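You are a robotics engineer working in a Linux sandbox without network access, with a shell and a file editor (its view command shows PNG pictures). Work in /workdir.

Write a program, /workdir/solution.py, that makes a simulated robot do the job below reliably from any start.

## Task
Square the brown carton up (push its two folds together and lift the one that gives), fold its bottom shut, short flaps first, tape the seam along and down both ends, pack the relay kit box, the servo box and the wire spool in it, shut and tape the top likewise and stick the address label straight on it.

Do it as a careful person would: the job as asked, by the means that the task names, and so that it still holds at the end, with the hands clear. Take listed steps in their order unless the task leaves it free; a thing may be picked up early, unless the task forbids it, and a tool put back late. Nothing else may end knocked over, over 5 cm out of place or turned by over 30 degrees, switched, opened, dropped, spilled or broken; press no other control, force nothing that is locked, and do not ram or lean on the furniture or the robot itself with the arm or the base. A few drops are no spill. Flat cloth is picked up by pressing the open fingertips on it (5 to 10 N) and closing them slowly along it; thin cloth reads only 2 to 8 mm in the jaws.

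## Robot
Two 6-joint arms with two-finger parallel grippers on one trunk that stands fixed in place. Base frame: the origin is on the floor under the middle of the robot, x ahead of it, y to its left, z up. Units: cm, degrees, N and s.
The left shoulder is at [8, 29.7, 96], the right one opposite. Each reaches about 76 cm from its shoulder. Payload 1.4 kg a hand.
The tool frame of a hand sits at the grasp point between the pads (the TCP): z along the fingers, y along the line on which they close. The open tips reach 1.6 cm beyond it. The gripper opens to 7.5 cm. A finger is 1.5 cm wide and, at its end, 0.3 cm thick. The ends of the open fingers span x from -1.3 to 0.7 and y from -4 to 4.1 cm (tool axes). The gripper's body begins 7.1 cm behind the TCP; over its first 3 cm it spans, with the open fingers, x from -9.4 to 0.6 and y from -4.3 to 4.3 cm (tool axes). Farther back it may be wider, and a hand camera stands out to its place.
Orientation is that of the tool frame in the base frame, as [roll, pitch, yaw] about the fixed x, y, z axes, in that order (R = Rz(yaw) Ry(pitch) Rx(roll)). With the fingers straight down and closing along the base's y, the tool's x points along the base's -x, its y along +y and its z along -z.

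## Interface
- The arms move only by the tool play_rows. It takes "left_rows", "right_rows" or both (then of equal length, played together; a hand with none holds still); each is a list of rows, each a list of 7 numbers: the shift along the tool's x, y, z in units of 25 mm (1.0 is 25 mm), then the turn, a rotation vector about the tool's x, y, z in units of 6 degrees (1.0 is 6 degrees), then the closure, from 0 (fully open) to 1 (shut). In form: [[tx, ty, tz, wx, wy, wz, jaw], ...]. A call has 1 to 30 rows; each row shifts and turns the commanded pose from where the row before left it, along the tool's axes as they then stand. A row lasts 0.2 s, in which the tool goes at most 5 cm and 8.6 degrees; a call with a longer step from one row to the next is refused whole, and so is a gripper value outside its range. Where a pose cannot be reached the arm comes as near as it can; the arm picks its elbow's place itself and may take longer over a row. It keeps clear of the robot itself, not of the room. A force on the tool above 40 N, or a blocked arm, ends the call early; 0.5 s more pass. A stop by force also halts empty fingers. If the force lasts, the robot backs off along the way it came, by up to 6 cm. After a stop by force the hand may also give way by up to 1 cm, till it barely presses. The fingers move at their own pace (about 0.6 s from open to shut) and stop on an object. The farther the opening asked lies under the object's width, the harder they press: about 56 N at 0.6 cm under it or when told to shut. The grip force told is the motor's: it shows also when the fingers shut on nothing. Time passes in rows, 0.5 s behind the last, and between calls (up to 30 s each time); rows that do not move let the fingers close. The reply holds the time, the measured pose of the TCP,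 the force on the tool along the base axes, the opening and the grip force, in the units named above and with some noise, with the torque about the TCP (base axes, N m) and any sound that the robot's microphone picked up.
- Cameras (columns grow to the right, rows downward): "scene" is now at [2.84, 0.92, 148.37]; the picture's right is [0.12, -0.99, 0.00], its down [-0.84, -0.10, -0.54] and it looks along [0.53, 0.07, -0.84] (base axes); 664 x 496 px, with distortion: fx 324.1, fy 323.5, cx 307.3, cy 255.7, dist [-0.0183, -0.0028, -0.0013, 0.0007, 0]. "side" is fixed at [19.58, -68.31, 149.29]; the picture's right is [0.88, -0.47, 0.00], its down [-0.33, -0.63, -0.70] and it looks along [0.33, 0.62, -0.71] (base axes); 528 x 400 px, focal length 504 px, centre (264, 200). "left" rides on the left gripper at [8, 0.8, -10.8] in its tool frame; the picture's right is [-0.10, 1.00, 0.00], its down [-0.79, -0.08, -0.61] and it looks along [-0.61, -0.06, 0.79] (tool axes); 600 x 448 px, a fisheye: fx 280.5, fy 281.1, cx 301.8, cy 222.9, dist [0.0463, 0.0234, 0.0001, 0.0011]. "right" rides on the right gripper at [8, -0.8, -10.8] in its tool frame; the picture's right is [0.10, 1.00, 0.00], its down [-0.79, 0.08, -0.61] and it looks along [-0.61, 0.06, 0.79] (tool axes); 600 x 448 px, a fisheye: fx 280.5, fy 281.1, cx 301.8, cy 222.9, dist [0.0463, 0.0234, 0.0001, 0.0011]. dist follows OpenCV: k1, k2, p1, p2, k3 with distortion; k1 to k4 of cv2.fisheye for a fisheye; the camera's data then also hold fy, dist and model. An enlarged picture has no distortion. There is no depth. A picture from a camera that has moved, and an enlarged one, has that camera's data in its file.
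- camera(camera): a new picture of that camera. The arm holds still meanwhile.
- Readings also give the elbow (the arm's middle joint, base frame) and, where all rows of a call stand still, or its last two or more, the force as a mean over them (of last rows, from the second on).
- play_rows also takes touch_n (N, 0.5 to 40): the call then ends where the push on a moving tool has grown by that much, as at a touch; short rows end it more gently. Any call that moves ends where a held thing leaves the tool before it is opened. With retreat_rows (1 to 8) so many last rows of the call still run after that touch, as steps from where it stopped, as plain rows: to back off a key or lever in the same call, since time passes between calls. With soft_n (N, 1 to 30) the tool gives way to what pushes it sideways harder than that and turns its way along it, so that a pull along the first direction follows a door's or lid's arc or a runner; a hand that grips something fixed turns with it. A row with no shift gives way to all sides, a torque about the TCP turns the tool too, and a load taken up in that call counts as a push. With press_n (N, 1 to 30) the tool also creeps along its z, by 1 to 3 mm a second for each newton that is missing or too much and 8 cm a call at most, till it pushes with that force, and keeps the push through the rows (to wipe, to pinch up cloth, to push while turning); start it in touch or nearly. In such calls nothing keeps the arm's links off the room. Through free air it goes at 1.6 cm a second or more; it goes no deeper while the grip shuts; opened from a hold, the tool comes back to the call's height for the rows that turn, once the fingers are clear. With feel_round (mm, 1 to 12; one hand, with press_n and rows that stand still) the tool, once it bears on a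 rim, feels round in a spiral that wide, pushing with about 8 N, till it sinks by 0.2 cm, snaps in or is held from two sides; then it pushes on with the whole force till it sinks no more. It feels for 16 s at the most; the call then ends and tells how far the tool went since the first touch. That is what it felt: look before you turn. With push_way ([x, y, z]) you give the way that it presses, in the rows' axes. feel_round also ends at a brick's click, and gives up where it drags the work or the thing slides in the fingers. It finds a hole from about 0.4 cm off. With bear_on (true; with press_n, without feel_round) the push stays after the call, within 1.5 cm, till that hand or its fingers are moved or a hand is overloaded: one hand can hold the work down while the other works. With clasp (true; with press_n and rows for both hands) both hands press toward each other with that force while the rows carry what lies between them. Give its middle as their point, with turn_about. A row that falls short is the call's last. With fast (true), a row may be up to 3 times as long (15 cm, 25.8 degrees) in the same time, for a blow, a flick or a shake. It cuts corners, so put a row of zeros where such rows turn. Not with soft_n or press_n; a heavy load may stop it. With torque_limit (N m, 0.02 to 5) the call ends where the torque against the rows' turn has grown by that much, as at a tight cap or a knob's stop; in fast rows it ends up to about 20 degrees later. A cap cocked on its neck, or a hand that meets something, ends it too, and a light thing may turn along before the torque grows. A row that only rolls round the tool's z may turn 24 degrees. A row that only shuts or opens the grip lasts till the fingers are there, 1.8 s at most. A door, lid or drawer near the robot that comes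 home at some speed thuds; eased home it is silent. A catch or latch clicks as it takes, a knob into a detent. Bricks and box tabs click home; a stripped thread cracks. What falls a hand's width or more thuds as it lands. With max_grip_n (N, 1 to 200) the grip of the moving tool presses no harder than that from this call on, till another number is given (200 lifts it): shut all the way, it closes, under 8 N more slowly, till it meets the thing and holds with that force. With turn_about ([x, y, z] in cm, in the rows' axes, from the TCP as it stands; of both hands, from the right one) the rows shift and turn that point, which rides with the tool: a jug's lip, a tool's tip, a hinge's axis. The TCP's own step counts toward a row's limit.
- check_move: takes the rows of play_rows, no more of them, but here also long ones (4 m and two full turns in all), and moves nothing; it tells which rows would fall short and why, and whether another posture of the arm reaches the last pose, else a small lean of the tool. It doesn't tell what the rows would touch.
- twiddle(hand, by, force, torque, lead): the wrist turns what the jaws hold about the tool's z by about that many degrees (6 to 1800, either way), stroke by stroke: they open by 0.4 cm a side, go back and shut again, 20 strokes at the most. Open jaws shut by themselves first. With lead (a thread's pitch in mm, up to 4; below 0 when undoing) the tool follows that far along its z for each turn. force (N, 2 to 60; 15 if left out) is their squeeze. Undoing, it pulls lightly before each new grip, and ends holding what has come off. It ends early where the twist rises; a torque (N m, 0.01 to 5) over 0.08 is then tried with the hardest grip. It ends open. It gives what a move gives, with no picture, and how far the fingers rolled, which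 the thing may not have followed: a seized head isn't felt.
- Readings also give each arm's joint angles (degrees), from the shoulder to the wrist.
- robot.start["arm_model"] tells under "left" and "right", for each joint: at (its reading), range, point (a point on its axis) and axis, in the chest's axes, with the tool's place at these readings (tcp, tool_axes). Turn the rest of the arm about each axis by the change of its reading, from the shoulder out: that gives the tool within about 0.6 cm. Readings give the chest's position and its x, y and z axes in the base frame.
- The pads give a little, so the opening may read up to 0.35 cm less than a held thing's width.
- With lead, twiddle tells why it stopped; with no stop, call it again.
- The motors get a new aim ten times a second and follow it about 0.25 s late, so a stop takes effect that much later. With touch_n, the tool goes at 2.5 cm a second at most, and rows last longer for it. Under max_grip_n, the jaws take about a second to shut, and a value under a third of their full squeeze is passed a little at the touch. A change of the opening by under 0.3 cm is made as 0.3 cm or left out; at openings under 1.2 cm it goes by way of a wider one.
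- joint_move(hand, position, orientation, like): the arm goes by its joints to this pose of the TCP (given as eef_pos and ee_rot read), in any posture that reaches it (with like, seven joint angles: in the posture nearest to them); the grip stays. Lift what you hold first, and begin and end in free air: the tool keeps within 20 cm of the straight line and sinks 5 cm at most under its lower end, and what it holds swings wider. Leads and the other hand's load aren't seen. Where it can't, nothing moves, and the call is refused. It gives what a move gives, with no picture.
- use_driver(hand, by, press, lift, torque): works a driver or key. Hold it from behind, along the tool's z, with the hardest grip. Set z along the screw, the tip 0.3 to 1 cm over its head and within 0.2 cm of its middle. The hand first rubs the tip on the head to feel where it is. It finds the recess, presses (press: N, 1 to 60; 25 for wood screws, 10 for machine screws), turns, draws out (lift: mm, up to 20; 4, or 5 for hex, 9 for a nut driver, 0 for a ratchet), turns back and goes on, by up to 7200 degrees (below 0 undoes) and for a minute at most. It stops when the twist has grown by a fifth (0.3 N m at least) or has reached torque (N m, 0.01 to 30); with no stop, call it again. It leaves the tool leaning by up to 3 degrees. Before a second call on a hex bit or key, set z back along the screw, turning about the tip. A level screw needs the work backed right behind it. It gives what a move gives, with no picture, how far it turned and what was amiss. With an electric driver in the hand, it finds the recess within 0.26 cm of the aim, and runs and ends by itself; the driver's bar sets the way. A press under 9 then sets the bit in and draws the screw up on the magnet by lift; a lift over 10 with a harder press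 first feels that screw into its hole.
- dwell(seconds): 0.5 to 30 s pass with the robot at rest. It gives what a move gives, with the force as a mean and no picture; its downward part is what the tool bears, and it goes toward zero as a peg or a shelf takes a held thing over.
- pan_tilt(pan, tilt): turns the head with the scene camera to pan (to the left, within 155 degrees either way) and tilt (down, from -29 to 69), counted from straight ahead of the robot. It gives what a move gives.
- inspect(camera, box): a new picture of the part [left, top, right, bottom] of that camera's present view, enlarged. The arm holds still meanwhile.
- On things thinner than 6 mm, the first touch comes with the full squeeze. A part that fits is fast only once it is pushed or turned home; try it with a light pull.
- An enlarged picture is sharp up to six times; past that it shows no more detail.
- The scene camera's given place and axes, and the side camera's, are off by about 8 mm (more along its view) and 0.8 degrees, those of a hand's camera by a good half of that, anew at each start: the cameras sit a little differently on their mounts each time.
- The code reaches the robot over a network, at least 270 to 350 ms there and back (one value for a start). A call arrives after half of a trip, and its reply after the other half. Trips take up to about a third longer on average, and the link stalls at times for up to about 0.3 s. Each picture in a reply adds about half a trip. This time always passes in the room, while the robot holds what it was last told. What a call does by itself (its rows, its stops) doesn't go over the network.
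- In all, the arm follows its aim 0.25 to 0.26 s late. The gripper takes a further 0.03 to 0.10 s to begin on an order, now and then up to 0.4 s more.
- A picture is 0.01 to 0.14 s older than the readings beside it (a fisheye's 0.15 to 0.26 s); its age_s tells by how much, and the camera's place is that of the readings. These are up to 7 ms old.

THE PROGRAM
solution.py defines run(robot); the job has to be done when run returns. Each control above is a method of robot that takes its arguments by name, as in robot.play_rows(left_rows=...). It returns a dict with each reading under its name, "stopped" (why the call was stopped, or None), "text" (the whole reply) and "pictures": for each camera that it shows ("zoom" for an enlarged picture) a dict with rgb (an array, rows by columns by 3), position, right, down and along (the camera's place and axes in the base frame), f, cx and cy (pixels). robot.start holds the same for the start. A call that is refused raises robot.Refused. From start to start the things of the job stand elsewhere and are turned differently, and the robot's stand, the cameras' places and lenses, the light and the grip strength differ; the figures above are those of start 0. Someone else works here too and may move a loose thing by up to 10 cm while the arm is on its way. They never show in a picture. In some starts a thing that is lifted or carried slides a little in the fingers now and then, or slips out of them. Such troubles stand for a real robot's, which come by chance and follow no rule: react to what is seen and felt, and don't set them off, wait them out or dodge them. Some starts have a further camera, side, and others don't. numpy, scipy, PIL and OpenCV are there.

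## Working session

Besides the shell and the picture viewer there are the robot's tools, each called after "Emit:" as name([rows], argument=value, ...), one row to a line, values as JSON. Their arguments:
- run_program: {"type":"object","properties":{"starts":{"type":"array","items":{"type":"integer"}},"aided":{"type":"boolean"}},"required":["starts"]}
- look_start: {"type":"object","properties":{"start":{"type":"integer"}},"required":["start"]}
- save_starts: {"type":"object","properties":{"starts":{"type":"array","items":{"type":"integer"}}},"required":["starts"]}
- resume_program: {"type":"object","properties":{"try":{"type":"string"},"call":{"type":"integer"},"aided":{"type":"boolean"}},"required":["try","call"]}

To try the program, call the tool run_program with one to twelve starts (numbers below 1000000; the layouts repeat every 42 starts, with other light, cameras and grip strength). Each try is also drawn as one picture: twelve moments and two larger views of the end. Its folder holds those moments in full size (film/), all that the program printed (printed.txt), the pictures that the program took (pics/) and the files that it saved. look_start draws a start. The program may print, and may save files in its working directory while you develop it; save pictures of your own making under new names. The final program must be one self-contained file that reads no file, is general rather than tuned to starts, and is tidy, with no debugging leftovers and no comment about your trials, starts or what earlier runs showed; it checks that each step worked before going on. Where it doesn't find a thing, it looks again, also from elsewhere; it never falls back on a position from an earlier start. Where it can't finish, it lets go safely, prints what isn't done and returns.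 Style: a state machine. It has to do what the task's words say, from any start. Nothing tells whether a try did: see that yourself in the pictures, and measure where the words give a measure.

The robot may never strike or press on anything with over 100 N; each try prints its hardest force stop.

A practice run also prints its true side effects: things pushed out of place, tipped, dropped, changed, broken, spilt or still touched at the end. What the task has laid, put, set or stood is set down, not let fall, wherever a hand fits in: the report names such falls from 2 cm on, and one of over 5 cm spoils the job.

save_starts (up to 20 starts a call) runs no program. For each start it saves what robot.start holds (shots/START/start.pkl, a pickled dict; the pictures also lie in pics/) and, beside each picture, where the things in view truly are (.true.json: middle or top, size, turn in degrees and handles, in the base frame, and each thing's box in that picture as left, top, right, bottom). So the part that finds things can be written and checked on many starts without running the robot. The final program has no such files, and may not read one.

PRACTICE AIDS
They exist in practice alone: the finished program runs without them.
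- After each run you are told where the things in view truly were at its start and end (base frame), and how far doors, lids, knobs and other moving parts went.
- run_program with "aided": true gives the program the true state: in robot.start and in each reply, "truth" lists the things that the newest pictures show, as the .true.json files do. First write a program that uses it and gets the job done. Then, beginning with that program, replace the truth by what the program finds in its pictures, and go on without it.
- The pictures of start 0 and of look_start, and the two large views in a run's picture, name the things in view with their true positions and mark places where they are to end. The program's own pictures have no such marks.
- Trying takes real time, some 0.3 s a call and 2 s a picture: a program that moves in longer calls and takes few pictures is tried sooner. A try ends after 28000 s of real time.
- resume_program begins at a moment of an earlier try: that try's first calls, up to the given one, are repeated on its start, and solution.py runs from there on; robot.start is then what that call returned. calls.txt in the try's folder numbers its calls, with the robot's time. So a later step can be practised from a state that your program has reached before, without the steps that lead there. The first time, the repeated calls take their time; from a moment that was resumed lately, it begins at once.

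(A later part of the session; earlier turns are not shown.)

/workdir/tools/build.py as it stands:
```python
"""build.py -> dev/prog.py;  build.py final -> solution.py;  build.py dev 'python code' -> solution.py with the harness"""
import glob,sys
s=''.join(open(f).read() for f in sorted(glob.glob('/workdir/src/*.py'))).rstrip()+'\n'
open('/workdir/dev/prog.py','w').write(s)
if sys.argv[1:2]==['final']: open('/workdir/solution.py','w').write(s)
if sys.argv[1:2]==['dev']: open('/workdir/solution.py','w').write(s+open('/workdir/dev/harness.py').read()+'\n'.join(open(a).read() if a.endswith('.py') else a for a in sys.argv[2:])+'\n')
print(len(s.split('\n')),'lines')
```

```bash
cd /workdir && cat src/j_worker.py src/g_room.py
```

```text
# ---------------------------------------------------------------- what all steps share

RAISED = vec(0, -10, 60, 35, 90, 0)                     # joint angles that leave the table in view
LEANING = vec(20, 40, 35, 10, 90, 0)                    # and such that uncover what lies beside the shoulder
FINDERS = {'gun': find_gun, 'label': find_label, **{name: lambda shot, name=name: find_item(shot, name) for name in ITEMS}}
Held = namedtuple('Held', 'name grip place')            # the place is where it can be set down


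class Worker:
    """Looks at the carton and the things, moves the carton, and takes up and sets down things."""

    def __init__(self, robot):
        self.robot, self.room, self.carton, self.held = robot, Room(), None, {}
        self.gun_home, self.doubted = None, np.zeros(3)
        self.arms = Arms(robot, lambda: self.room.boxes() + (self.carton.panels() if self.carton else []))
        self.eyes = Eyes(robot, self.arms)

    def raise_arms(self, *hands):
        goals = {hand: forward(hand, RAISED)[2:] for hand in hands or HANDS}
        far = {hand: goal for hand, goal in goals.items() if np.linalg.norm(goal[0] - self.arms.aim[hand][0]) > 3}
        if far:
            self.arms.travel(far)
        for hand in goals:
            self.arms.resettle(hand)

    def look(self, *guesses, refolded=False):
        """Finds how the carton stands, close to a guess if it can, else by a search of the table; returns the picture."""
        guesses = guesses or (self.carton,)
        for attempt in range(4):
            centre = guesses[0].centre
            fit = CartonFit(self.eyes.close_up(centre, 24), centre)
            seen = max((fit.best(guess, guess.loose_flaps(refolded)) for guess in guesses), key=fit.score)
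            if fit.doubt(seen) < 0.2 and np.linalg.norm(seen.centre - centre) < 6:
                self.carton = seen
                return fit.shot
            self.raise_arms()
            pan = heading(centre) + (0, 25, -25, 0)[attempt]
            guesses = (seen,) if fit.doubt(seen) < 0.2 else find_carton(self.eyes.turn_head(pan, 57), self.carton) or guesses
        raise Failed('the carton is not to be made out')

    def still_there(self):
        """Looks again when the hands have come near, as the carton may have been moved meanwhile."""
        before = self.carton
        fit = CartonFit(self.eyes.close_up(before.centre, 24), before.centre)
        seen = fit.best(before, rigid=True)
        if np.abs(seen.points - before.points)[WALLS].max() > 1.3 and fit.score(seen) > fit.score(before) + 15:
            self.carton = seen
            raise Moved('the carton has been moved')

    def views(self):
        """Pictures of the table: wide ones from side to side, enlarged ones, and such with an arm out of the way."""
        for pan in (0, 40, -40):
            yield self.eyes.turn_head(pan, 57)
        for x, y in ((32, 20), (56, 16), (44, -14), (46, -46), (60, 44)):
            yield self.eyes.close_up(vec(x, y, TABLE), 23)
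        for hand in (RIGHT, LEFT):
            self.arms.travel({hand: forward(hand, LEANING)[2:]})
            yield self.eyes.turn_head(70 * SIGN[hand], 57)
            yield self.eyes.close_up(vec(16, 55 * SIGN[hand], TABLE), 23)
            self.raise_arms(hand)

    def find(self, name):
        """Looks for a thing where it was last seen, then all round; behind the carton it counts as being where it was."""
        self.raise_arms()
        finder, last = FINDERS[name], self.room.places.get(name)

        def closely(rough):
            return finder(self.eyes.close_up(placed(ROLL * 0.7 if name == 'gun' else 3 * Z, rough), 19 if name == 'gun' else 14))

        place = None if last is None else closely(last)
        hidden = last is not None and self.eyes.view.hides(self.carton.hull(), placed(3 * Z, last))
        if place is None:
            rough = first_found(map(finder, islice(self.views(), 2 if hidden else None)))
            if rough is None and not hidden:
                raise Failed('the %s is not to be seen' % name)
            place = last if rough is None else first_found((closely(rough), rough))
        self.room.places[name] = place

    def close_look(self, hand, name):
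        """How far a thing lies from where it is thought to be, as the hand above it sees it."""
        place = self.room.places[name]
        seen = find_near(self.eyes.from_hand(hand), name, place)
        off = np.zeros(3) if seen is None else seen - place
        if seen is None or np.linalg.norm(off[:2]) > 2.5 or abs(off[2]) > 20:
            doubted, self.doubted = self.doubted, place
            if np.linalg.norm(doubted[:2] - place[:2]) > 1:
                raise Moved('the %s is not where it was' % name)
        return off * (X + Y)

    # -- moving the carton

    def approach(self, plan, jaw):
        self.arms.travel({hand: poses[0] for hand, poses in plan.poses.items()}, jaw)
        self.still_there()

    def play(self, plan, steps, **options):
        return self.arms.follow([{hand: poses[k] for hand, poses in plan.poses.items()} for k in steps], **options)

    def by_flaps(self, plan, pause=None, seconds=0):
        """Takes hold of flaps, goes through the plan and lets go."""
        hands, count, before = list(plan.poses), len(next(iter(plan.poses.values()))), self.carton
        self.approach(plan, 1 - FLAP_OPEN[bool(before.tilt)] / 7.5)
        self.play(plan, [1], step=1.2)
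        if before.tilt:
            self.arms.grip(hands, 0.7)
            self.play(plan, [2], step=0.5, jaws=dict.fromkeys(hands, 0.82), jaws_over=(0, 0.6))
        held = self.arms.grip(hands, 1) > 0.1
        if held:
            self.play(plan, range(2, pause or count - 1), step=1.5)
            if pause:
                self.arms.wait(seconds)
                self.play(plan, range(pause, count - 1), step=1.5)
            self.carton = plan.goal
        self.arms.grip(hands, 0.55)
        self.play(plan, [-1 if held else 0], step=1.5)
        self.raise_arms(*hands)
        self.look(*((self.carton, before) if before.tilt else ()))
        if not held:
            raise Failed('the flap was missed')

    def by_clasp(self, plan):
        """Carries the carton between the fingertips."""
        self.approach(plan, 1)
        self.play(plan, [1], step=0.6)
        courses = [{hand: poses[k] for hand, poses in plan.poses.items()} for k in range(1, len(plan.poses[LEFT]) - 1)]
        force = 9 if self.carton.flaps[4:].min() > 80 or self.carton.flaps[:4].min() > 80 else 4
        self.arms.follow([{hand: pressing(hand, pose, force * unit(poses[OTHER[hand]][0] - pose[0])) for hand, pose in poses.items()}
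                          for poses in courses], step=1)
        before, self.carton = self.carton, plan.goal
        self.play(plan, [-2, -1], step=0.6)
        self.raise_arms()
        self.look(plan.goal, before)

    def bring(self, ideal, plan, good=1.0, spread=30):
        """Takes the carton to a place where `plan` can be done, if it isn't at one, and returns that plan."""
        for attempt in range(4):
            self.carton = self.carton.facing(ideal[2])
            made = plan(self.carton)
            if attempt == 3 or made and made.score >= good:
                break
            move = partial(plan_move, self.room, self.carton)
            goal, way = first_good(stations(self.room, self.carton, ideal, spread), lambda goal: weakest(move(goal), lambda: plan(goal)), good + 0.4)
            if not made and attempt < 2 and (not way or move(goal).score < 0.3):
                halfway = self.carton.toward(self.carton.but(place=ideal), 0.5)
                way = top([way, first_good(stations(self.room, self.carton, halfway.place, 10), move)[1]])
            if not way or made and made.score > way.score - 0.3:
                break
            (self.by_flaps if len(way.poses) == 1 else self.by_clasp)(way)
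            good = min(good, way.score / 2)
        if not made:
            raise Failed('there is no room to work on the carton')
        return made

    # -- taking up and setting down

    def take_up(self, hand, name, grip, poses, width):
        """Goes down through the first two poses and shuts the jaws on a thing of that width."""
        arms = self.arms
        arms.travel({hand: poses[0]}, 0.2 if name == 'gun' else 0)
        off = self.close_look(hand, name)
        arms.line(hand, *[(p + off, R) for p, R in poses[:2]], step=1)
        if not (2 * ITEMS[SPOOL][1][2] if name == SPOOL else width) - 0.7 < arms.grip([hand], 1) < width + 0.7:
            arms.grip([hand], 0)
            arms.line(hand, poses[0], step=1.5)
            raise Failed('the %s was missed' % name)
        self.held[hand] = Held(name, grip, self.room.places.pop(name) + off)
        arms.load[hand] = in_tool(grip, GUN_BALLS + vec(0, 0, 0, 1.5) if name == 'gun' else item_balls(name))

    def let_go(self, hand, opening):
        self.arms.grip([hand], max(0, 1 - opening / 7.5))
        self.arms.load[hand] = ()
        return self.held.pop(hand)

    def check_hold(self, hand):
        if self.arms.opening(hand) < 1:
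            raise Failed('the %s has slipped from the hand' % self.let_go(hand, 7.5).name)

    def take_gun(self, grip):
        place = self.room.places['gun']
        grasp = gun_grasp(place, grip)
        self.take_up(RIGHT, 'gun', grip, [backed(grasp, 7), grasp], 2 * HANDLE[1])
        self.gun_home = place if self.gun_home is None else self.gun_home
        self.arms.line(RIGHT, laden(gun_grasp(self.held[RIGHT].place, grip, 3), grip), step=0.7)

    def lay_gun(self, place):
        """Lowers the gun from just above a place, until the table bears it, and lets go."""
        grip = self.held[RIGHT].grip
        self.arms.line(RIGHT, laden(gun_grasp(place, grip, 2.5), grip), step=1)
        self.check_hold(RIGHT)
        self.arms.line(RIGHT, laden(gun_grasp(place, grip), grip, 0.5), gun_grasp(place, grip, -0.2), step=0.4)
        self.let_go(RIGHT, 6)
        self.room.places['gun'] = place
        self.arms.line(RIGHT, backed(gun_grasp(place, grip), 7), step=1.5)

    def move_gun(self, goal):
        plan = plan_gun_move(self.room, self.carton, self.room.places['gun'], goal)
        if not plan:
            raise Failed('there is no room to move the gun')
        self.take_gun(plan.goal)
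        self.arms.line(RIGHT, *[laden(pose, plan.goal) for pose in plan.poses[RIGHT][2:-2]], step=1.2)
        self.lay_gun(goal)
        self.find('gun')

    def set_down(self, hand, place=None):
        """Sets down what a hand holds, at a place or else where it was taken from."""
        name, grip, home = self.held[hand]
        place = home if place is None else place
        if name == 'gun':
            above = [laden(gun_grasp(place, grip, lift), grip) for lift in (19, 15, 11, 7)]      # high, in case its nose droops
            self.arms.travel({RIGHT: next((pose for pose in above if inverse(RIGHT, *pose)[1] > 5), above[-1])})
            self.lay_gun(place)
        else:
            plan = plan_pick(self.room, self.carton, name, hand, grip, place)
            if not plan:
                raise Failed('there is no room to set the %s down' % name)
            self.arms.travel({hand: plan.poses[hand][2]})
            self.check_hold(hand)
            self.arms.line(hand, plan.poses[hand][1], step=0.7)
            self.let_go(hand, 7.5)
            self.room.places[name] = place
            self.arms.line(hand, plan.poses[hand][0], step=1.5)

    def recover(self):
        """Takes the push off the work, lifts the hands, sets down what they hold and looks at the carton."""
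        arms = self.arms
        low = {hand: arms.pose(hand) for hand in HANDS if arms.balls(hand)[:, 2].min() < TABLE + 24}
        if RIGHT in low and RIGHT in self.held and self.held[RIGHT].name == 'gun':
            low[RIGHT] = laden(low[RIGHT], self.held[RIGHT].grip)
        if low:
            on_flaps = {hand: 0.7 for hand in low if 0.15 < arms.opening(hand) < 0.6}
            arms.follow([low], step=0.7, jaws=on_flaps)
            arms.follow([{hand: (p + 7 * Z, R) for hand, (p, R) in low.items()}], step=1)
        for hand in list(self.held):
            self.check_hold(hand)
            self.set_down(hand)
        self.raise_arms()
        if self.carton:
            self.look(refolded=True)


class Stroke:
    """Runs the gun's roller over the carton: x counts toward its far end and z from its top."""

    def __init__(self, arms, eyes, carton):
        self.arms, self.eyes, self.carton = arms, eyes, carton
        self.side, self.aside, self.heard = 0.0, 0.0, ''        # aside: how far the roller is beside its reading

    def roller(self):
        return self.arms.point(RIGHT, in_tool(WORK_GRIP, ROLLER))

    def sight(self):
        """Sees by how much the roller is off the seam beyond what the arm's readings tell; says whether it is near."""
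        off = find_roller(self.eyes.close_up(self.roller(), 14), self.roller(), self.arms.pose(RIGHT)[1] @ WORK_GRIP.R[2])
        if off is not None:
            self.step_aside(self.aside - off @ self.carton.R[:, 1])
        return off is not None and abs(self.aside) < 3.5

    def step_aside(self, by):
        self.side, self.aside = self.side + by, self.aside - by

    def command(self, x, z, steepness, push=(0, 0)):
        pose = laden(gun_pose(self.carton, x, self.side, z, steepness), WORK_GRIP)
        return pressing(RIGHT, pose, self.carton.R @ vec(push[0], 0, push[1]), in_tool(WORK_GRIP, ROLLER))

    def go(self, x, z, steepness, push=(0, 0), step=0.5):
        """Goes there, pushing along x and z with so many newtons, and returns the x and z that it got to."""
        if not self.arms.line(RIGHT, self.command(x, z, steepness, push), step=step):
            raise Failed('the gun is held up')
        self.heard += ''.join(re.findall('heard:.*', self.arms.reply['text']))
        x, y, z = (self.roller() - self.carton.on_top(0, 0)) @ self.carton.R
        self.side = np.clip(self.side - 0.35 * np.clip(y + self.aside, -1, 1), -4, 4)
        return x, z

    def up_far_end(self):
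        """Rolls up the far wall, lifts over its edge and starts along the top; returns the height of the top."""
        for push, shift in ((7, 0), (9, 1.3), (9, -2.6)):
            self.step_aside(shift)
            self.go(15, -TAPE_DOWN, FAR_WALL, step=1)
            self.go(14, -TAPE_DOWN, FAR_WALL)
            x, _ = self.go(12, -TAPE_DOWN, FAR_WALL, (-push, 0))
            if x < 8:
                raise Failed('the roller does not meet the far end')
            wall, _ = self.go(x, -1.4, FAR_WALL, (-push, 0))
            if 'rip' in self.heard:
                break
        else:
            raise Failed('the tape does not stick')
        self.go(wall, -0.3, FAR_WALL, (-5, 0))
        self.go(wall, 0.3, FAR_WALL, (-3, 0))
        self.go(wall + 1, 0.6, FAR_WALL)
        self.go(wall + 1, 2.9, FAR_WALL)
        x, _ = self.go(wall - 0.9, 2.9, FAR_WALL)
        _, z = self.go(2 * wall - 2.2 - x, 1, FAR_WALL - 2, (0, -3))
        z = self.along([wall - 1.6, wall - 3.2], [FAR_WALL - 3, FAR_WALL - 6], z)
        self.sight()
        return self.along((5, 3), (82, FIRST_STRETCH), z)

    def along(self, places, slopes, z):
        """Rolls along the top, each step pressing anew from the height that it has found."""
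        for x, steepness in zip(places, slopes):
            _, z = self.go(x, z, steepness, (0, -8), 0.7)
        return z

    def down_near_end(self, z):
        level, edge = self.along(np.linspace(1, -7, 5), np.linspace(FIRST_STRETCH, NEAR_WALL, 6)[1:], z), -7
        for along in np.arange(-8, -16, -0.5):
            x, z = self.go(along, level, NEAR_WALL, (0, -8 if along > -10 else -7))
            edge = x if z > level - 0.25 else edge
            if z < level - 0.8:
                break
        for push, shift in ((7, 0), (9, 1.3), (9, -2.6)):
            self.step_aside(shift)
            self.go(edge - 2.4, level - 2.6, NEAR_WALL)
            self.heard = ''
            wall, _ = self.go(edge - 1.6, level - 2.8, NEAR_WALL, (push, 0))
            self.go(wall, level - 1.5 - TAPE_DOWN, NEAR_WALL, (push, 0))
            if 'rip' in self.heard:
                break
        stuck = 'rip' in self.heard
        for steepness in (40, 48, CUTTING, CUTTING + 8):
            if self.heard.rfind('snap') <= self.heard.rfind('rip'):
                self.go(wall, level - 1.5 - TAPE_DOWN, steepness, (5, 0))
        for x, z, steepness in GUN_COURSE[-2:]:
            self.go(x, z, steepness, step=1)
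        return stuck and self.heard.rfind('snap') > self.heard.rfind('rip')


# ---------------------------------------------------------------- what stands where

SOLIDS = {                                              # centre, half sizes and corner radius, in a thing's own axes
    **{name: [(half[2] * Z, half, half[0] * (name == SPOOL))] for name, (_, half) in ITEMS.items()},
    'label': [((3.4, 0, 3.8), (5.1, 6, 3.8), 0), ((0, 0, 3.8), (5.7, 3.8, 3.8), 0)],
    'gun': [((0, 0, 2.5), (6.3, 1.1, 2.5), 0), ((12.9, 1.45, 3), (5.3, 5.3, 3), 5.3), ((19.5, -2.3, 2.9), (5, 3.6, 2.9), 1)],
    'leaflet': [((11 + 1.2 * k, 0, 2.2 + 4.4 * k), (11 - 0.4 * k, 22, 2.3), 0) for k in range(6)],
    'wall': [((0, 20, 30), (150, 20, 80), 0)],
}


class Room:
    """The places (x, y, heading) of the things, and of the table's near edge, heading across the table."""

    def __init__(self):
        self.places, self.edge = {}, None

    def boxes(self, *without):
        """The table, followed by the things on it."""
        return [Box([50, 0, TABLE - 20], [200, 200, 20])] + [box for name in self.places if name not in without for box in self.solids(name)]

    def solids(self, name):
        place = self.places[name]
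        return [Box(placed(np.array(centre, float), place), half, rz(place[2]), corner) for centre, half, corner in SOLIDS[name]]

    def on_table(self, points):
        return (points - vec(*self.edge[:2], TABLE)) @ rz(self.edge[2])[:, 0]

    def footing(self, carton):
        """How far the middles of the panels that the carton rests on lie inside the table's edge."""
        return self.on_table(carton.feet()).min()

    def room_round(self, carton):
        """How far the carton keeps from the things, the robot and the table's edge."""
        return min(gap(np.insert(carton.frame(), 3, 0, axis=-1), self.boxes()[1:] + [PLATE]), self.footing(carton) + 0.5)

    def lets_through(self, course):
        need = min(0.8, self.room_round(course[0]) - 0.3)
        return all(self.room_round(carton) > need for carton in course[1:])


class Courses:
    """Candidate courses of poses (candidate, step) for one hand, with the room (cm) that the tightest pose of each leaves.

    Six degrees of a joint's play count as a centimetre."""

    def __init__(self, hand, p, R, cost=0.0, opening=0.0, load=()):
        self.hand, self.opening, self.load = hand, opening, load
        self.p = np.broadcast_to(p, np.broadcast_shapes(p.shape, R.shape[:-1]))
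        self.R = np.broadcast_to(R, self.p.shape + (3,))
        self.q, spare = inverse(hand, self.p, self.R)
        self.room = np.minimum(spare, 84 - np.abs(self.q[..., 4] - 90)).min(-1) / 6
        self.cost, self.checks = cost + 0 * self.room, []
        self.clear([PLATE])

    def clear(self, boxes, steps=slice(None), part=slice(None), weight=1.0, slack=0.0):
        """Asks that a part of the arm keeps clear of the boxes at some steps."""
        self.checks.append((boxes, steps, part, weight, slack))
        return self

    def ranked(self, count=1, enough=2.0):
        """The best courses; the checks are made lazily, most promising courses first."""
        hope = np.minimum(self.room, enough) - self.cost
        order = [k for k in np.argsort(-hope) if self.room[k] > 0]
        found = []
        for first in range(0, len(order), 60):
            some = order[first:first + 60]
            if len(found) == count and found[-1].score >= hope[some[0]]:
                break
            balls, room = arm_balls(self.hand, self.q[some], self.opening, self.load), self.room[some]
            for boxes, steps, part, weight, slack in self.checks:
                alive = room > 0
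                if alive.any():
                    room[alive] = np.minimum(room[alive], weight * (gap(balls[alive][:, steps, part], boxes).min(-1) + slack))
            alive = room > 0
            if alive.any():
                room[alive] = np.minimum(room[alive], 2 * body_gap(self.hand, self.q[some][alive], self.opening).min(-1) + 0.4)
            found += [Plan(min(r, enough) - self.cost[k], {self.hand: list(zip(self.p[k], self.R[k]))}, b, k)
                      for k, r, b in zip(some, room, balls) if r > 0]
            found = sorted(found, key=lambda plan: -plan.score)[:count]
        return found

    def best(self, enough=2.0):
        return (self.ranked(1, enough) or [None])[0]


Plan = namedtuple('Plan', 'score poses balls number goal', defaults=(None,) * 3)     # poses: a course for each hand
FINGERS, BEYOND_FINGERS = slice(TIP_BALLS, FINGER_BALLS), slice(FINGER_BALLS, None)


def top(plans, goal=None):
    best = max((plan for plan in plans if plan), key=lambda plan: plan.score, default=None)
    return best._replace(goal=goal) if best and goal else best


def best_pair(first, second, count, goal=None):
    """The best two courses that keep the hands apart when they are played together."""
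    ones = first.ranked(count)
    twos = second.ranked(count) if ones else []
    best = None
    for a, b in sorted(((a, b) for a in ones for b in twos), key=lambda two: -two[0].score - two[1].score)[:200]:
        apart = ball_gap(a.balls, b.balls).min() - 0.5
        score = min(a.score, b.score, apart)
        if apart > 0 and (best is None or score > best.score):
            best = Plan(score, {**a.poses, **b.poses}, goal=goal)
            if score < apart:
                break
    return best
```

```bash
cd /workdir && nproc && free -g | head -2 && cat dev/mc.py && cat dev/t_21.py && cat dev/draw.py && ls /tmp/mc | head -50
```

```text
2
               total        used        free      shared  buff/cache   available
Mem:               3           0           2           0           0           3
"""Monte-Carlo dry run of dev/prog.py with the real Machine: python3 dev/mc.py STOP seed layouts...  -> /tmp/mc/<layout>_<seed>.txt (+ .pkl at first failure)"""
import sys,os,time,types,pickle,glob,io,copy
os.environ['OMP_NUM_THREADS']=os.environ['OPENBLAS_NUM_THREADS']='1'
sys.path.insert(0,'/workdir/dev')
import layouts
import numpy as np
from scipy.spatial.transform import Rotation
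M=types.ModuleType('sol'); exec(compile(open('/workdir/dev/prog.py').read(),'/workdir/dev/prog.py','exec'),M.__dict__)
vec=M.vec
ERR=pickle.load(open('/workdir/dev/errs.pkl','rb'))
class Robot:
    class Refused(Exception): pass
    def __init__(s):
        for h in M.HANDS: M.ARM_ERRORS[h]=np.zeros(9)
        s.P={h:M.forward(h,M.RAISED)[2:] for h in M.HANDS}; s.j={h:0 for h in M.HANDS}; s.t=0; s.w=.3; s.start=s.rep()
    def rep(s,stopped=None):
        r=dict(time_s=s.t,stopped=stopped,text='heard: rip, snap',pictures={})
        for h in M.HANDS:
            r[h+'_eef_pos']=list(s.P[h][0]); r[h+'_ee_rot']=list(Rotation.from_matrix(s.P[h][1]).as_euler('xyz',degrees=True)); r[h+'_grip_width']=max(s.w,7.5*(1-s.j[h]))
        return r
    def play_rows(s,**k):
        for h in M.HANDS:
            for w in k.get(h+'_rows',[]):
                assert np.linalg.norm(w[:3])<=2.001 and np.linalg.norm(w[3:6])<=8.6/6 and 0<=w[6]<=1,w
                p,R=s.P[h]; s.P[h]=(p+R@w[:3]*2.5,R@M.turn(np.array(w[3:6])*6)); s.j[h]=w[6]
        s.t+=.8+.2*max(len(k.get(h+'_rows',[])) for h in M.HANDS)
        return s.rep()
    def dwell(s,seconds): s.t+=seconds; return s.rep()
M.taped_share=lambda *a:1; M.find_roller=lambda *a:np.zeros(3); M.find_stuck_label=lambda *a:np.zeros(3); M.find_label=lambda *a:None
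M.find_inside=lambda shot,c,name: M.slots_for(c,name)[0]
_go=M.Stroke.go
def go(s,x,z,e,push=(0,0),step=.5):
    r=_go(s,x,z,e,push,step); return (11.5,r[1]) if push[0]<0 else r
M.Stroke.go=go
class Job(M.Job):
    def __init__(s,r):
        M.Job.__init__(s,r); s.eyes.close_up=s.eyes.from_hand=lambda *a:None
    def look(s,*g,**k):
        c=g[0] if g else s.carton; N=s.rng.normal; U=s.rng.uniform; who=sys._getframe(1).f_code.co_name; st=s.machine.state; d=np.zeros(3)
        if who=='lift_fold':
            f=g[1]; corner=U(44,53); d=N(size=3)*(.6,.5,2.5)
            c=f.but(corner=corner,place=f.place-np.r_[f.R[:2,0]*(1.5+7.5*(1-M.cos(corner))),0])
        elif who=='drag': d=N(size=3)*(1,1,3)
        elif who=='by_flaps' and g and not c.tilt and not s.bottom_done: d=vec(-2.5,-2.3,0)+N(size=3)*(1,.8,2.5); c=c.but(corner=U(52,78))
        elif who=='tape': d=vec(1.1,-.8,3)+N(size=3)*(.5,.3,2) if s.bottom_done else vec(3,-.2,14)+N(size=3)*(.8,.3,3)
        elif who in('by_flaps','by_clasp'): d=N(size=3)*(.6,.5,2)
        elif who in('fold_short','fold_long'): d=N(size=3)*(.3,.2,.8)
        else: d=N(size=3)*(.05,.05,.3)
        s.carton=c.but(place=c.place+d); s.robot.t+=1.5
    def still_there(s): pass
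    def find(s,n):
        s.raise_arms(); s.room.places[n]=s.room.places[n]+s.rng.normal(size=3)*((.3,.3,2) if n!='label' else (.1,.1,.5))
    def close_look(s,*a): return np.zeros(3)
    def check_hold(s,h): pass
    def take_up(s,hand,name,grip,poses,width): s.robot.w=width; M.Job.take_up(s,hand,name,grip,poses,width); s.robot.w=.3
    def bring(s,*a,**k):
        p=M.Job.bring(s,*a,**k)
        if p.score<-.5 or p.score<.15 and s.machine.state not in('stand_up','fold_long'): OUT.append('[%.1f]'%p.score)
        return p
SHORTS=dict(park_gun='',square_up='sq',stand_up='up',true_up='',fold_short='S',fold_long='L',fetch_gun='',tape='t',turn_over='T',pick='p',put='',check_in='',turn_round='r',return_gun='',peel='P',stick='',smooth='',check_label='')
def one(n,seed,stop):
    global OUT; OUT=[]
    rng=np.random.default_rng(1000*seed+n); N=rng.normal
    job=Job(Robot()); job.rng=rng; r,flat=layouts.layout(n)
    job.room.places={k:v+N(size=3)*((.8,.8,0) if k in('leaflet','wall') else (.3,.3,1.5)) for k,v in r.places.items()}; job.room.edge=r.edge+vec(N()*.3,0,0)
    job.carton=M.Carton(flat.place+N(size=3)*(.3,.3,.7),90,2); job.packer='left' if np.mean([r.places[k][1] for k in M.ITEMS])>0 else 'right'
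    e=ERR[rng.integers(len(ERR))]
    for h in M.HANDS: job.arms.set_errors(h,e[h])
    job.machine=m=M.Machine(job); m.state='park_gun'; c0=time.process_time(); saved=False
    def pr(t):
        if 'Done' not in t: OUT.append('<%s>'%t[:60])
    M.print=pr
    while m.state and m.state!=stop:
        st=m.state; t0=time.process_time(); OUT.append(SHORTS.get(st,st)); f0=sum(m.failures.values())
        snap=copy.deepcopy((st,job.room.__dict__,(job.carton.place,job.carton.tilt,job.carton.corner,job.carton.flaps,job.carton.contents),dict(M.ARM_ERRORS),job.bottom_done,job.packer,job.label_twist,job.gun_home))
        m.step()
        if sum(m.failures.values())>f0 and not saved:
            c=job.carton; pickle.dump((snap,(job.room.__dict__,(c.place,c.tilt,c.corner,c.flaps,c.contents))),open('/tmp/mc/%d_%d.pkl'%(n,seed),'wb')); saved=True
        if time.process_time()-t0>15: OUT.append('(%ds)'%(time.process_time()-t0))
        if sum(m.failures.values())>=int(os.environ.get('FAILS',9)): break
    ok=not any('Not done' in o for o in OUT) and m.state in(None,stop)
    line='%d_%d %s %s cpu%d'%(n,seed,'ok' if ok else 'FAIL',' '.join(o for o in OUT if o),time.process_time()-c0)
    open('/tmp/mc/%d_%d.txt'%(n,seed),'w').write(line+'\n'); return line
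def load(key,after=False):
    snap,end=pickle.load(open('/tmp/mc/%s.pkl'%key,'rb')); r=M.Room(); r.__dict__.update(end[0] if after else snap[1]); M.ARM_ERRORS.update(snap[3]); return r,M.Carton(*(end[1] if after else snap[2])),snap
if __name__=='__main__':
    os.makedirs('/tmp/mc',exist_ok=True)
    from multiprocessing import Pool
    jobs=[(int(n),int(s),sys.argv[1]) for s in sys.argv[2].split(',') for n in (sys.argv[3:] or [k for k in range(42) if k not in(9,27)])]
    def f(a): return one(*a)
    with Pool(int(os.environ.get('NP',2))) as p:
        for line in p.imap_unordered(f,jobs): print(line,flush=True)
import sys; sys.path.insert(0,'/workdir/dev')
from mc import *
import draw
globals().update({k:v for k,v in M.__dict__.items() if k[0]!='_'})
np.set_printoptions(precision=1,suppress=True,linewidth=170,legacy='1.25')
r,flat,snap=load(sys.argv[1],True)
f=lambda p: '%4.1f'%p.score if p else '  - '
S=stations(r, flat, SQUARING_PLACE, beside=SQUARING_HANDS); print(len(S),flat.place,r.room_round(flat),f(plan_squaring(r,flat)))
for g in S[:30]:
    print(g.place,'drag',f(plan_drag(r,flat,g)),'sq',f(plan_squaring(r,g)),'%.1f'%r.room_round(g.but(corner=105)),'up',f(plan_standing(r,squared(g),2)),f(plan_standing(r,squared(g),12)))
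draw.sheet([draw.draw(M,r,[flat,S[0]]),draw.draw(M,r,[S[1],S[2]])])
import cv2,numpy as np
def draw(M,room,cartons,title='',S=5):
    im=np.full((90*S,150*S,3),255,np.uint8); px=lambda p:(int((70-p[1])*S),int((85-p[0])*S))
    e=room.edge; d=M.rz(e[2])[:2,1]; cv2.line(im,px(e[:2]+99*d),px(e[:2]-99*d),(0,160,0),1)
    for b,col in [(b,(0,0,0)) for n in room.places for b in room.solids(n)[:1 if n=='leaflet' else 9]]+[(M.PLATE,(120,120,120))]:
        P=np.array([px(b.centre+b.R@(b.half*[x,y,0])) for x,y in((1,1),(1,-1),(-1,-1),(-1,1))]); cv2.polylines(im,[P],True,col,1)
    for y in(30,-30): cv2.circle(im,px((6,y)),5,(0,0,0),-1)
    for x in range(0,81,20):
        for y in range(-60,61,20): cv2.circle(im,px((x,y)),1,(200,0,0),-1)
    for c,col in zip(cartons,[(0,0,255),(255,0,0),(0,160,255),(200,0,200)]):
        for k in range(12): cv2.polylines(im,[cv2.convexHull(np.array([px(p) for p in c.points[k]]))],True,col,1)
    cv2.putText(im,title,(5,20),0,.6,(0,0,0),1); return im
def sheet(ims,cols=2):
    ims=ims+[ims[0]*0]*(-len(ims)%cols); cv2.imwrite('/workdir/view/m.png',np.vstack([np.hstack(ims[k:k+cols]) for k in range(0,len(ims),cols)]))
0_0.txt
10_0.txt
11_0.txt
12_0.txt
13_0.txt
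14_0.txt
15_0.txt
16_0.txt
17_0.txt
18_0.txt
19_0.txt
1_0.txt
20_0.txt
21_0.pkl
21_0.txt
22_0.txt
23_0.txt
24_0.txt
25_0.txt
26_0.txt
28_0.txt
29_0.txt
2_0.txt
30_0.txt
31_0.txt
32_0.txt
33_0.txt
34_0.txt
35_0.txt
36_0.txt
37_0.txt
38_0.txt
39_0.txt
3_0.txt
40_0.txt
41_0.txt
4_0.txt
5_0.txt
6_0.txt
7_0.txt
8_0.txt
```

```bash
cd /workdir && cat src/e_carton.py && cat dev/layouts.py && ls runs | tail -20
```

```text
# ---------------------------------------------------------------- the carton

LENGTH, WIDTH, DEPTH, FLAP, BOARD = 21.0, 15.0, 10.1, 7.5, 0.33
FLOOR = 2 * BOARD
LONG, SHORT = [0, 2], [1, 3]                            # numbers of the walls
WALLS, FLAPS = range(4), range(4, 8)                    # numbers of the panels; the far end's flaps follow


class Carton:
    """Four walls, hinged to a parallelogram, with four flaps at each end; it rests on the table at (x, y, heading).

    Its x runs along the seam and its z to the end that is being worked on; `tilt` turns it about x, to 90 when it lies on
    a long wall. `corner` is 2 when it is flat and 90 when it is square. Flaps are open at 0 and shut at 90; the first four
    belong to the working end. `contents` holds the places of the packed things in the carton's own axes."""

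    def __init__(self, place, tilt=0.0, corner=90.0, flaps=(0,) * 8, contents=()):
        self.place, self.tilt, self.corner, self.flaps = np.array(place, float), tilt, corner, np.array(flaps, float)
        self.R, self.contents = rz(place[2]) @ rx(tilt), dict(contents)
        across = vec(cos(corner), sin(corner), 0)
        way = np.tile([X, across, -X, -across], (3, 1))
        out, up, short = np.cross(way, Z), np.repeat([1, 1, -1], 4)[:, None] * Z, np.arange(12) % 2
        angle = np.r_[np.zeros(4), self.flaps][:, None]
        along, face = cos(angle) * up - sin(angle) * out, cos(angle) * out + sin(angle) * up
        flap = np.arange(12) > 3
        hinges = np.tile([-WIDTH * across, LENGTH * X, WIDTH * across, -LENGTH * X], (3, 1)) / 2
        hinges += up * np.where(flap, DEPTH / 2 - BOARD * short, -DEPTH / 2)[:, None]
        self.half = np.c_[np.where(short, WIDTH, LENGTH) / 2 - 0.2 * flap * (1 + short), np.full(12, BOARD / 2),
                          np.where(flap, FLAP, DEPTH) / 2]
        self.axes = self.R @ np.stack([np.cross(face, along), face, along], -1)
        middles = (hinges + along * self.half[:, 2:] + face * BOARD / 2) @ self.R.T
        points = middles[:, None] + (CUBE * self.half[:, None]) @ np.swapaxes(self.axes, 1, 2)
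        self.centre = vec(place[0], place[1], TABLE - points[..., 2].min())
        self.hinges, self.middles, self.points = self.centre + hinges @ self.R.T, self.centre + middles, self.centre + points

    def but(self, **changes):
        return Carton(**{**{key: getattr(self, key) for key in ('place', 'tilt', 'corner', 'flaps', 'contents')}, **changes})

    def folded(self, walls, angle):
        flaps = self.flaps.copy()
        flaps[walls] = angle
        return self.but(flaps=flaps)

    def toward(self, goal, share):
        return self.but(**{key: (1 - share) * getattr(self, key) + share * getattr(goal, key) for key in ('place', 'tilt', 'corner')})

    def half_turned(self):
        """The same standing carton, counted from its opposite wall."""
        return self.but(place=self.place + vec(0, 0, 180), flaps=self.flaps[[2, 3, 0, 1, 6, 7, 4, 5]],
                        contents={name: -place for name, place in self.contents.items()})

    def facing(self, course):
        """The same carton, with its heading counted as near to `course` as can be."""
        carton = self if self.tilt or abs(wrap(self.place[2] - course)) <= 90 else self.half_turned()
        return carton.but(place=vec(*self.place[:2], course + wrap(carton.place[2] - course)))

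    def other_end(self):
        """The same carton, with the other end as the working end."""
        return Carton(self.place, wrap(self.tilt + 180), 180 - self.corner, self.flaps[[6, 5, 4, 7, 2, 1, 0, 3]])

    def at(self, *local):
        return self.centre + self.R @ local

    def on_top(self, x, y, z=0.0):
        """A point counted from the middle of the shut working end."""
        return self.at(x, y, z + DEPTH / 2 + BOARD)

    def loose_flaps(self, refolded):
        """The flaps that show from above, with the angles at which each may stand."""
        if self.tilt or self.flaps[LONG].min() > 80:
            return {}
        shown = LONG if self.flaps[LONG].max() > 30 else WALLS
        if refolded:
            return {k: np.arange(-40, 92 if k in LONG else 130, 3.0) for k in shown}
        return {k: np.arange(-24, 25, 3.0) for k in shown if self.flaps[k] < 30}

    def outward(self, wall):
        return self.axes[wall, :, 1]

    def panels(self, numbers=range(12), padding=0.0):
        """Boxes for the panels, padded on the outside."""
        return [Box(self.middles[k] + padding / 2 * self.axes[k, :, 1], self.half[k] + padding / 2 * Y, self.axes[k]) for k in numbers]

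    def hull(self):
        local = (self.points.reshape(-1, 3) - self.centre) @ self.R
        return Box(self.at(*(local.max(0) + local.min(0)) / 2), np.ptp(local, axis=0) / 2, self.R)

    def feet(self):
        return self.middles[self.points[..., 2].min(1) < TABLE + 1.5]

    def frame(self):
        """Points along the edges of the panels."""
        shares = np.array([(x, 0, z) for x in np.linspace(-1, 1, 7) for z in (-1, 1)] + [(-1, 0, 0), (1, 0, 0)])
        return (self.middles[:, None] + (shares * self.half[:, None]) @ np.swapaxes(self.axes, 1, 2)).reshape(-1, 3)


"""rooms for offline planning"""
import sys; sys.path[:0]=['/workdir/dev']
from prog import *
import lay,surv
np.set_printoptions(precision=2,suppress=True,linewidth=170,legacy='1.25')
def real(s):
    import glob,pickle
    for f in sorted(glob.glob('/workdir/runs/*_start*/state4.pkl'))[::-1]:
        if int(f.split('start')[1].split('/')[0])%42!=s: continue
        with open(f,'rb') as fh:
            try: e=[pickle.load(fh) for _ in range(2)][1]
            except EOFError: continue
        if e[8] in ('square_up','park_gun','calibrate') and e[2][2]<5 and e[6]<45:
            r=Room(); r.__dict__.update(e[3]); return r,Carton(*e[2])
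def layout(s):
    if real(s): return real(s)
    T=lay.things(s)
    if s in surv.S: T={**surv.truth(s),**T}
    r=Room()
    for n in ITEMS: r.places[n]=vec(*T[n]['centre'][:2],T[n]['yaw'])
    t=T['address label']; r.places['label']=vec(*t['centre'][:2],t['yaw']+90)
    t=T['brown carton inside']; h=t['yaw']; c=np.array(t['top'])+rz(h)@vec(7.5,4.5,0); flat=Carton(vec(c[0],c[1],h),90,2)
    th={9:40,27:40,21:-42}.get(s,0)
    n=rz(th)@X; d=min((flat.points.reshape(-1,3)@n).min()-2,min(r.places[k][:2]@n[:2] for k in ITEMS)-5); r.edge=vec(*(d*n)[:2],th)
    t=T.get('red tape gun')
    if t: g=np.array(t['centre'])-rz(t['yaw']+4)@vec(9.5,1.15,0); r.places['gun']=vec(g[0],g[1],t['yaw']+4)
    else:
        g=flat.centre+rz(th)@vec(-4,-32,0); r.places['gun']=vec(g[0],g[1],th+12)
    import pickle; G=pickle.load(open('/workdir/dev/guns.pkl','rb'))
    if s in G: r.places['gun']=G[s]
    l=d*n+rz(th)@vec(41,flat.centre@rz(th)@Y-10,0); r.places['leaflet']=vec(l[0],l[1],th)
    y=max((rz(-th)@vec(*p[:2],0))[1] for p in r.places.values())+14; y=max(y,(rz(-th)@vec(15,43,0))[1],(rz(-th)@vec(-15,43,0))[1]); w=rz(th)@vec(40,y,0); r.places['wall']=vec(w[0],w[1],th)
    return r,flat
073_start23
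073_start25
073_start3
073_start34
073_start36
073_start38
073_start39
073_start41
074_start100
074_start101
074_start102
074_start103
074_start104
074_start105
074_start94
074_start95
074_start96
074_start97
074_start98
074_start99
```

```bash
cd /workdir && python3 tools/build.py >/dev/null && cp dev/prog.py /tmp/prog_a.py && (NP=1 FAILS=2 nohup python3 dev/mc.py never 1 > /tmp/mc_full1.txt 2>&1 &) ; sleep 5; python3 dev/t_21.py 21_0; cat /tmp/mc/21_0.txt
```

```text
11 [  29.8  -26.3 -131.6] -0.15452161051263202   - 
[  35.  -33. -104.] drag  1.7 sq  1.3 4.1 up   -    - 
[  35.  -30. -103.] drag  1.7 sq  1.9 2.5 up   -    - 
[  38.  -33. -103.] drag   -  sq  1.7 1.8 up -1.6 -1.6
[ 35. -33. -94.] drag  1.7 sq  0.5 3.5 up   -    - 
[  35.  -36. -105.] drag   -  sq  0.8 2.1 up   -    - 
[ 32. -33. -95.] drag  1.7 sq  0.9 1.8 up   -    - 
[  35.  -30. -113.] drag  1.7 sq  1.6 3.6 up   -    - 
[ 32. -36. -97.] drag  1.6 sq  0.8 3.1 up   -    - 
[ 32. -36. -87.] drag  1.7 sq   -  3.5 up   -    - 
[ 32. -33. -85.] drag  1.8 sq  0.0 1.4 up   -    - 
[  32.  -33. -105.] drag  1.7 sq  1.2 1.6 up   -    - 
21_0 FAIL sq <square_up: there is no room to square the carton up> cpu4
```

View /workdir/view/m.png

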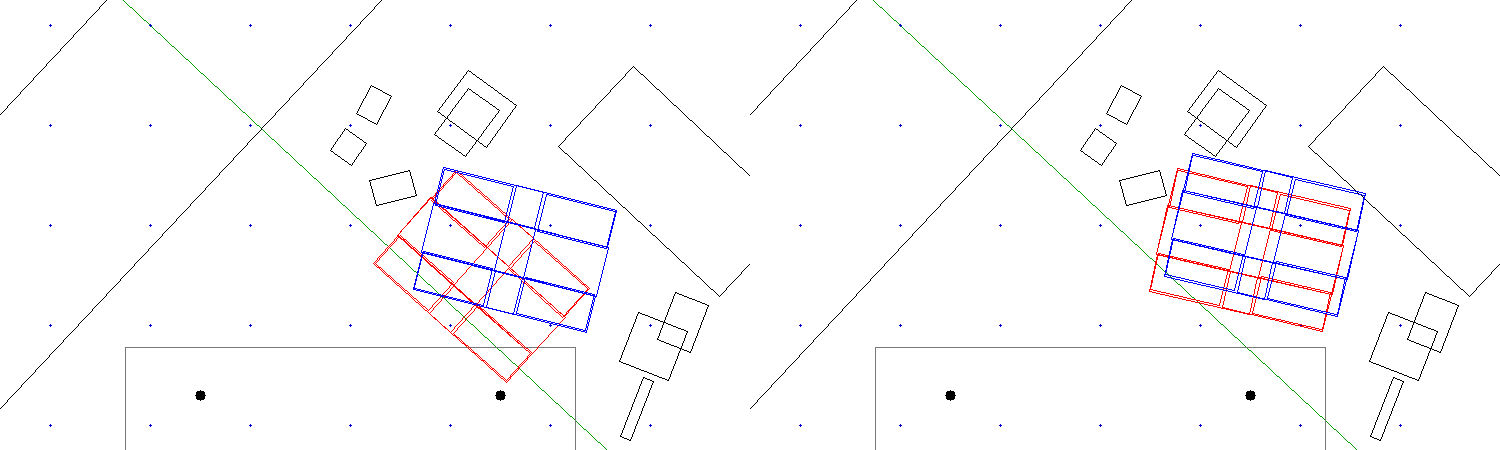

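```bash
cd /workdir && head -c 3500 runs/073_start21/log.txt; echo; cat runs/074_start105/printed.txt; ls runs/074_start105 runs/074_start105/film | head -40
```

```text
survey @1 t=1
  see [  30.   -26.3 -131.5] t90 c2 f[0 0 0 0 0 0 0 0] off [ 0.9 -0.1 -0.6]
calibrate @39 t=53
  errors [-0.5  0.7 -0.4 -3.2 -0.8  3.  -1.7  0.4  0.  -0.3  0.5  0.7 -0.2  0.   0.2] [0. 0. 0. 0. 0. 0. 0. 0. 0. 0. 0. 0. 0. 0. 0.]
calibrate @57 t=99
  errors [-0.5  0.7 -0.4 -3.2 -0.8  3.  -1.7  0.4  0.  -0.3  0.5  0.7 -0.2  0.   0.2] [ 0.1 -0.2  0.7  2.4  0.8 -0.1  1.2  0.3 -0.2 -0.1 -0.   0.3 -0.3 -0.   0.1]
calibrate @76 t=151
  errors [-0.5  0.7 -0.4 -3.2 -0.8  3.  -1.7  0.4  0.  -0.3  0.5  0.7 -0.2  0.   0.2] [ 0.1 -0.2  0.7  2.4  0.8 -0.1  1.2  0.3 -0.2 -0.1 -0.   0.3 -0.3 -0.   0.1]
park_gun @77 t=152
  close gun [-0.2 -0.3]
square_up @144 t=248
  see [  37.8  -32.5 -106.6] t90 c2 f[0 0 0 0 0 0 0 0] off [ 7.8 -6.2 24.9]
square_up @158 t=289
  see [ 39.8 -29.5 -99.7] t90 c47 f[0 0 0 0 0 0 0 0] off [2.  2.9 6.9]
stand_up @190 t=378
  bring [ 39.8 -29.5 -99.7] -1.2 cpu4
  see [  32.6  -24.9 -108.2] t0 c58 f[ 0  2 -7  0  0  0  0  0] off [-2.4 -0.9  0.6]
  true flaps [-8  2 -8  0]
true_up @203 t=425
  bring [  32.6  -24.9 -108.2] 0.5 cpu0
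  see [  32.7  -25.  -108.2] t0 c94 f[-2  0 -6  3  0  0  0  0] off [ 0.1 -0.1  0. ]
  true flaps [-7  0 -7  3]
fold_short @217 t=465
  true flaps [-7  0 -7  3]
  bring [  32.   -24.1 -104.5] 0.5 cpu6
  see [  32.3  -24.3 -104.5] t0 c90 f[-1 91 -6 89  0  0  0  0] off [ 0.3 -0.2  0. ]
  true flaps [-7 91 -7 89]
fold_long @236 t=545
  see [ 38.1 -24.9 -45.9] t0 c88 f[ 0 91 -6 89  0  0  0  0] off [ 0.1 -0.9 -0.9]
  bring [ 38.1 -24.9 -45.9] -0.3 cpu17
  see [ 38.2 -25.1 -45.9] t0 c87 f[51 91 -6 89  0  0  0  0] off [ 0.  -0.2  0. ]
fold_long @265 t=650
  bring [ 38.2 -25.1 -45.9] -0.3 cpu4
  see [ 38.1 -25.6 -46.5] t0 c87 f[50 91 54 89  0  0  0  0] off [-0.1 -0.5 -0.6]
fold_long @285 t=720
fetch_gun @286 t=721
  see [ 38.2 -24.7 -55.5] t0 c88 f[50 91 54 89  0  0  0  0] off [ 0.2 -0.7 -0.5]
  bring [ 38.2 -24.7 -55.5] 1.6 cpu4
  close gun [ 0.1 -0.5]
tape @332 t=803
  aside -0.3 True
  aside -0.3 True
  see [ 40.6 -25.3 -43.5] t0 c87 f[90 90 90 90  0  0  0  0] off [ 2.4 -0.7 12. ]
turn_over @390 t=954 ('rip', 17) ('snap', 1)
  bring [  41.   -27.1 -100.2] 1.2 cpu16
  see [  40.3  -26.9 -102.7] t-90 c88 f[90 90 90 90  0  0  0  0] off [-0.7  0.1 -2.4]
stand_up @413 t=1051
  bring [  40.3  -26.9 -102.7] 0.9 cpu2
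  STOP@417 stopped in row 3 (right hand): the held thing left the tool; the commanded pose is now the measured one
  STOP@419 stopped in row 8 (right hand): the held thing left the tool; the commanded pose is now the measured one
  see [  33.3  -26.9 -112.9] t0 c93 f[ 1  0 -2  7 90 90 90 90] off [-1.7  0.1 -0.6]
pick @427 t=1088
  bring [  33.3  -26.9 -112.9] 0.6 cpu0
  close relay [0.1 0.3]
put @435 t=1103
check_in @443 t=1128
  in rel[-5.4  4.3  1.9 -2.6  0. ]
pick @446 t=1136
shift @448 t=1138
  bring [  33.4  -27.1 -111.4] 1.2 cpu0
  close servo [0.7 0.1]
pick @459 t=1168
turn_round @465 t=1175
  see [ 38.3 -24.  115. ] t0 c91 f[ 2  1 -4  2 90 90 90 90] off [ 0.3 -0.   0. ]
  in rel[-5.6  3.6  1.9 -3.   0. ]
pick @478 t=1213
  bring [ 38.3 -24.  -65. ] 1.0 cpu0
  close servo [ 0.  -0.3]
put @485 t=1227
check_in @492 t=1247
  in rel[ 5.6 -3.6  1.9 -2.4  0. ] ser[1.4 4.3 2.  1.6 4. ]
pick @495 t=1256
turn_round @499 t=1260
  see [ 38.5 -24.1 113.5] t0 c92 f[-3  0  1  3 90 90 90 90] off [ 0.5 -0.1 -1.5]
  in rel[ 5.4 -4.4  1.9 -2.5  0. ] ser[1.1 3.3 2.  1.5 4. ]
pick @512 t=1296
  bring [ 38.5 -24.1 -66.5] 0.4 cpu0
  close wire  [0.4 0.3]
put @521 t=1312
check_in @531 t=1338
  in rel[-5.5  
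stand_up: there is no room to work on the carton
stand_up: there is no room to work on the carton
stand_up: there is no room to work on the carton
stand_up: there is no room to work on the carton
Not done: the step "stand_up" and those after it.
runs/074_start105:
calls.txt
film
film.png
pics
printed.txt
solution.py

runs/074_start105/film:
00_0s.png
01_18s.png
02_45s.png
03_76s.png
04_121s.png
05_170s.png
06_200s.png
07_240s.png
08_253s.png
09_287s.png
10_368s.png
11_409s.png
```

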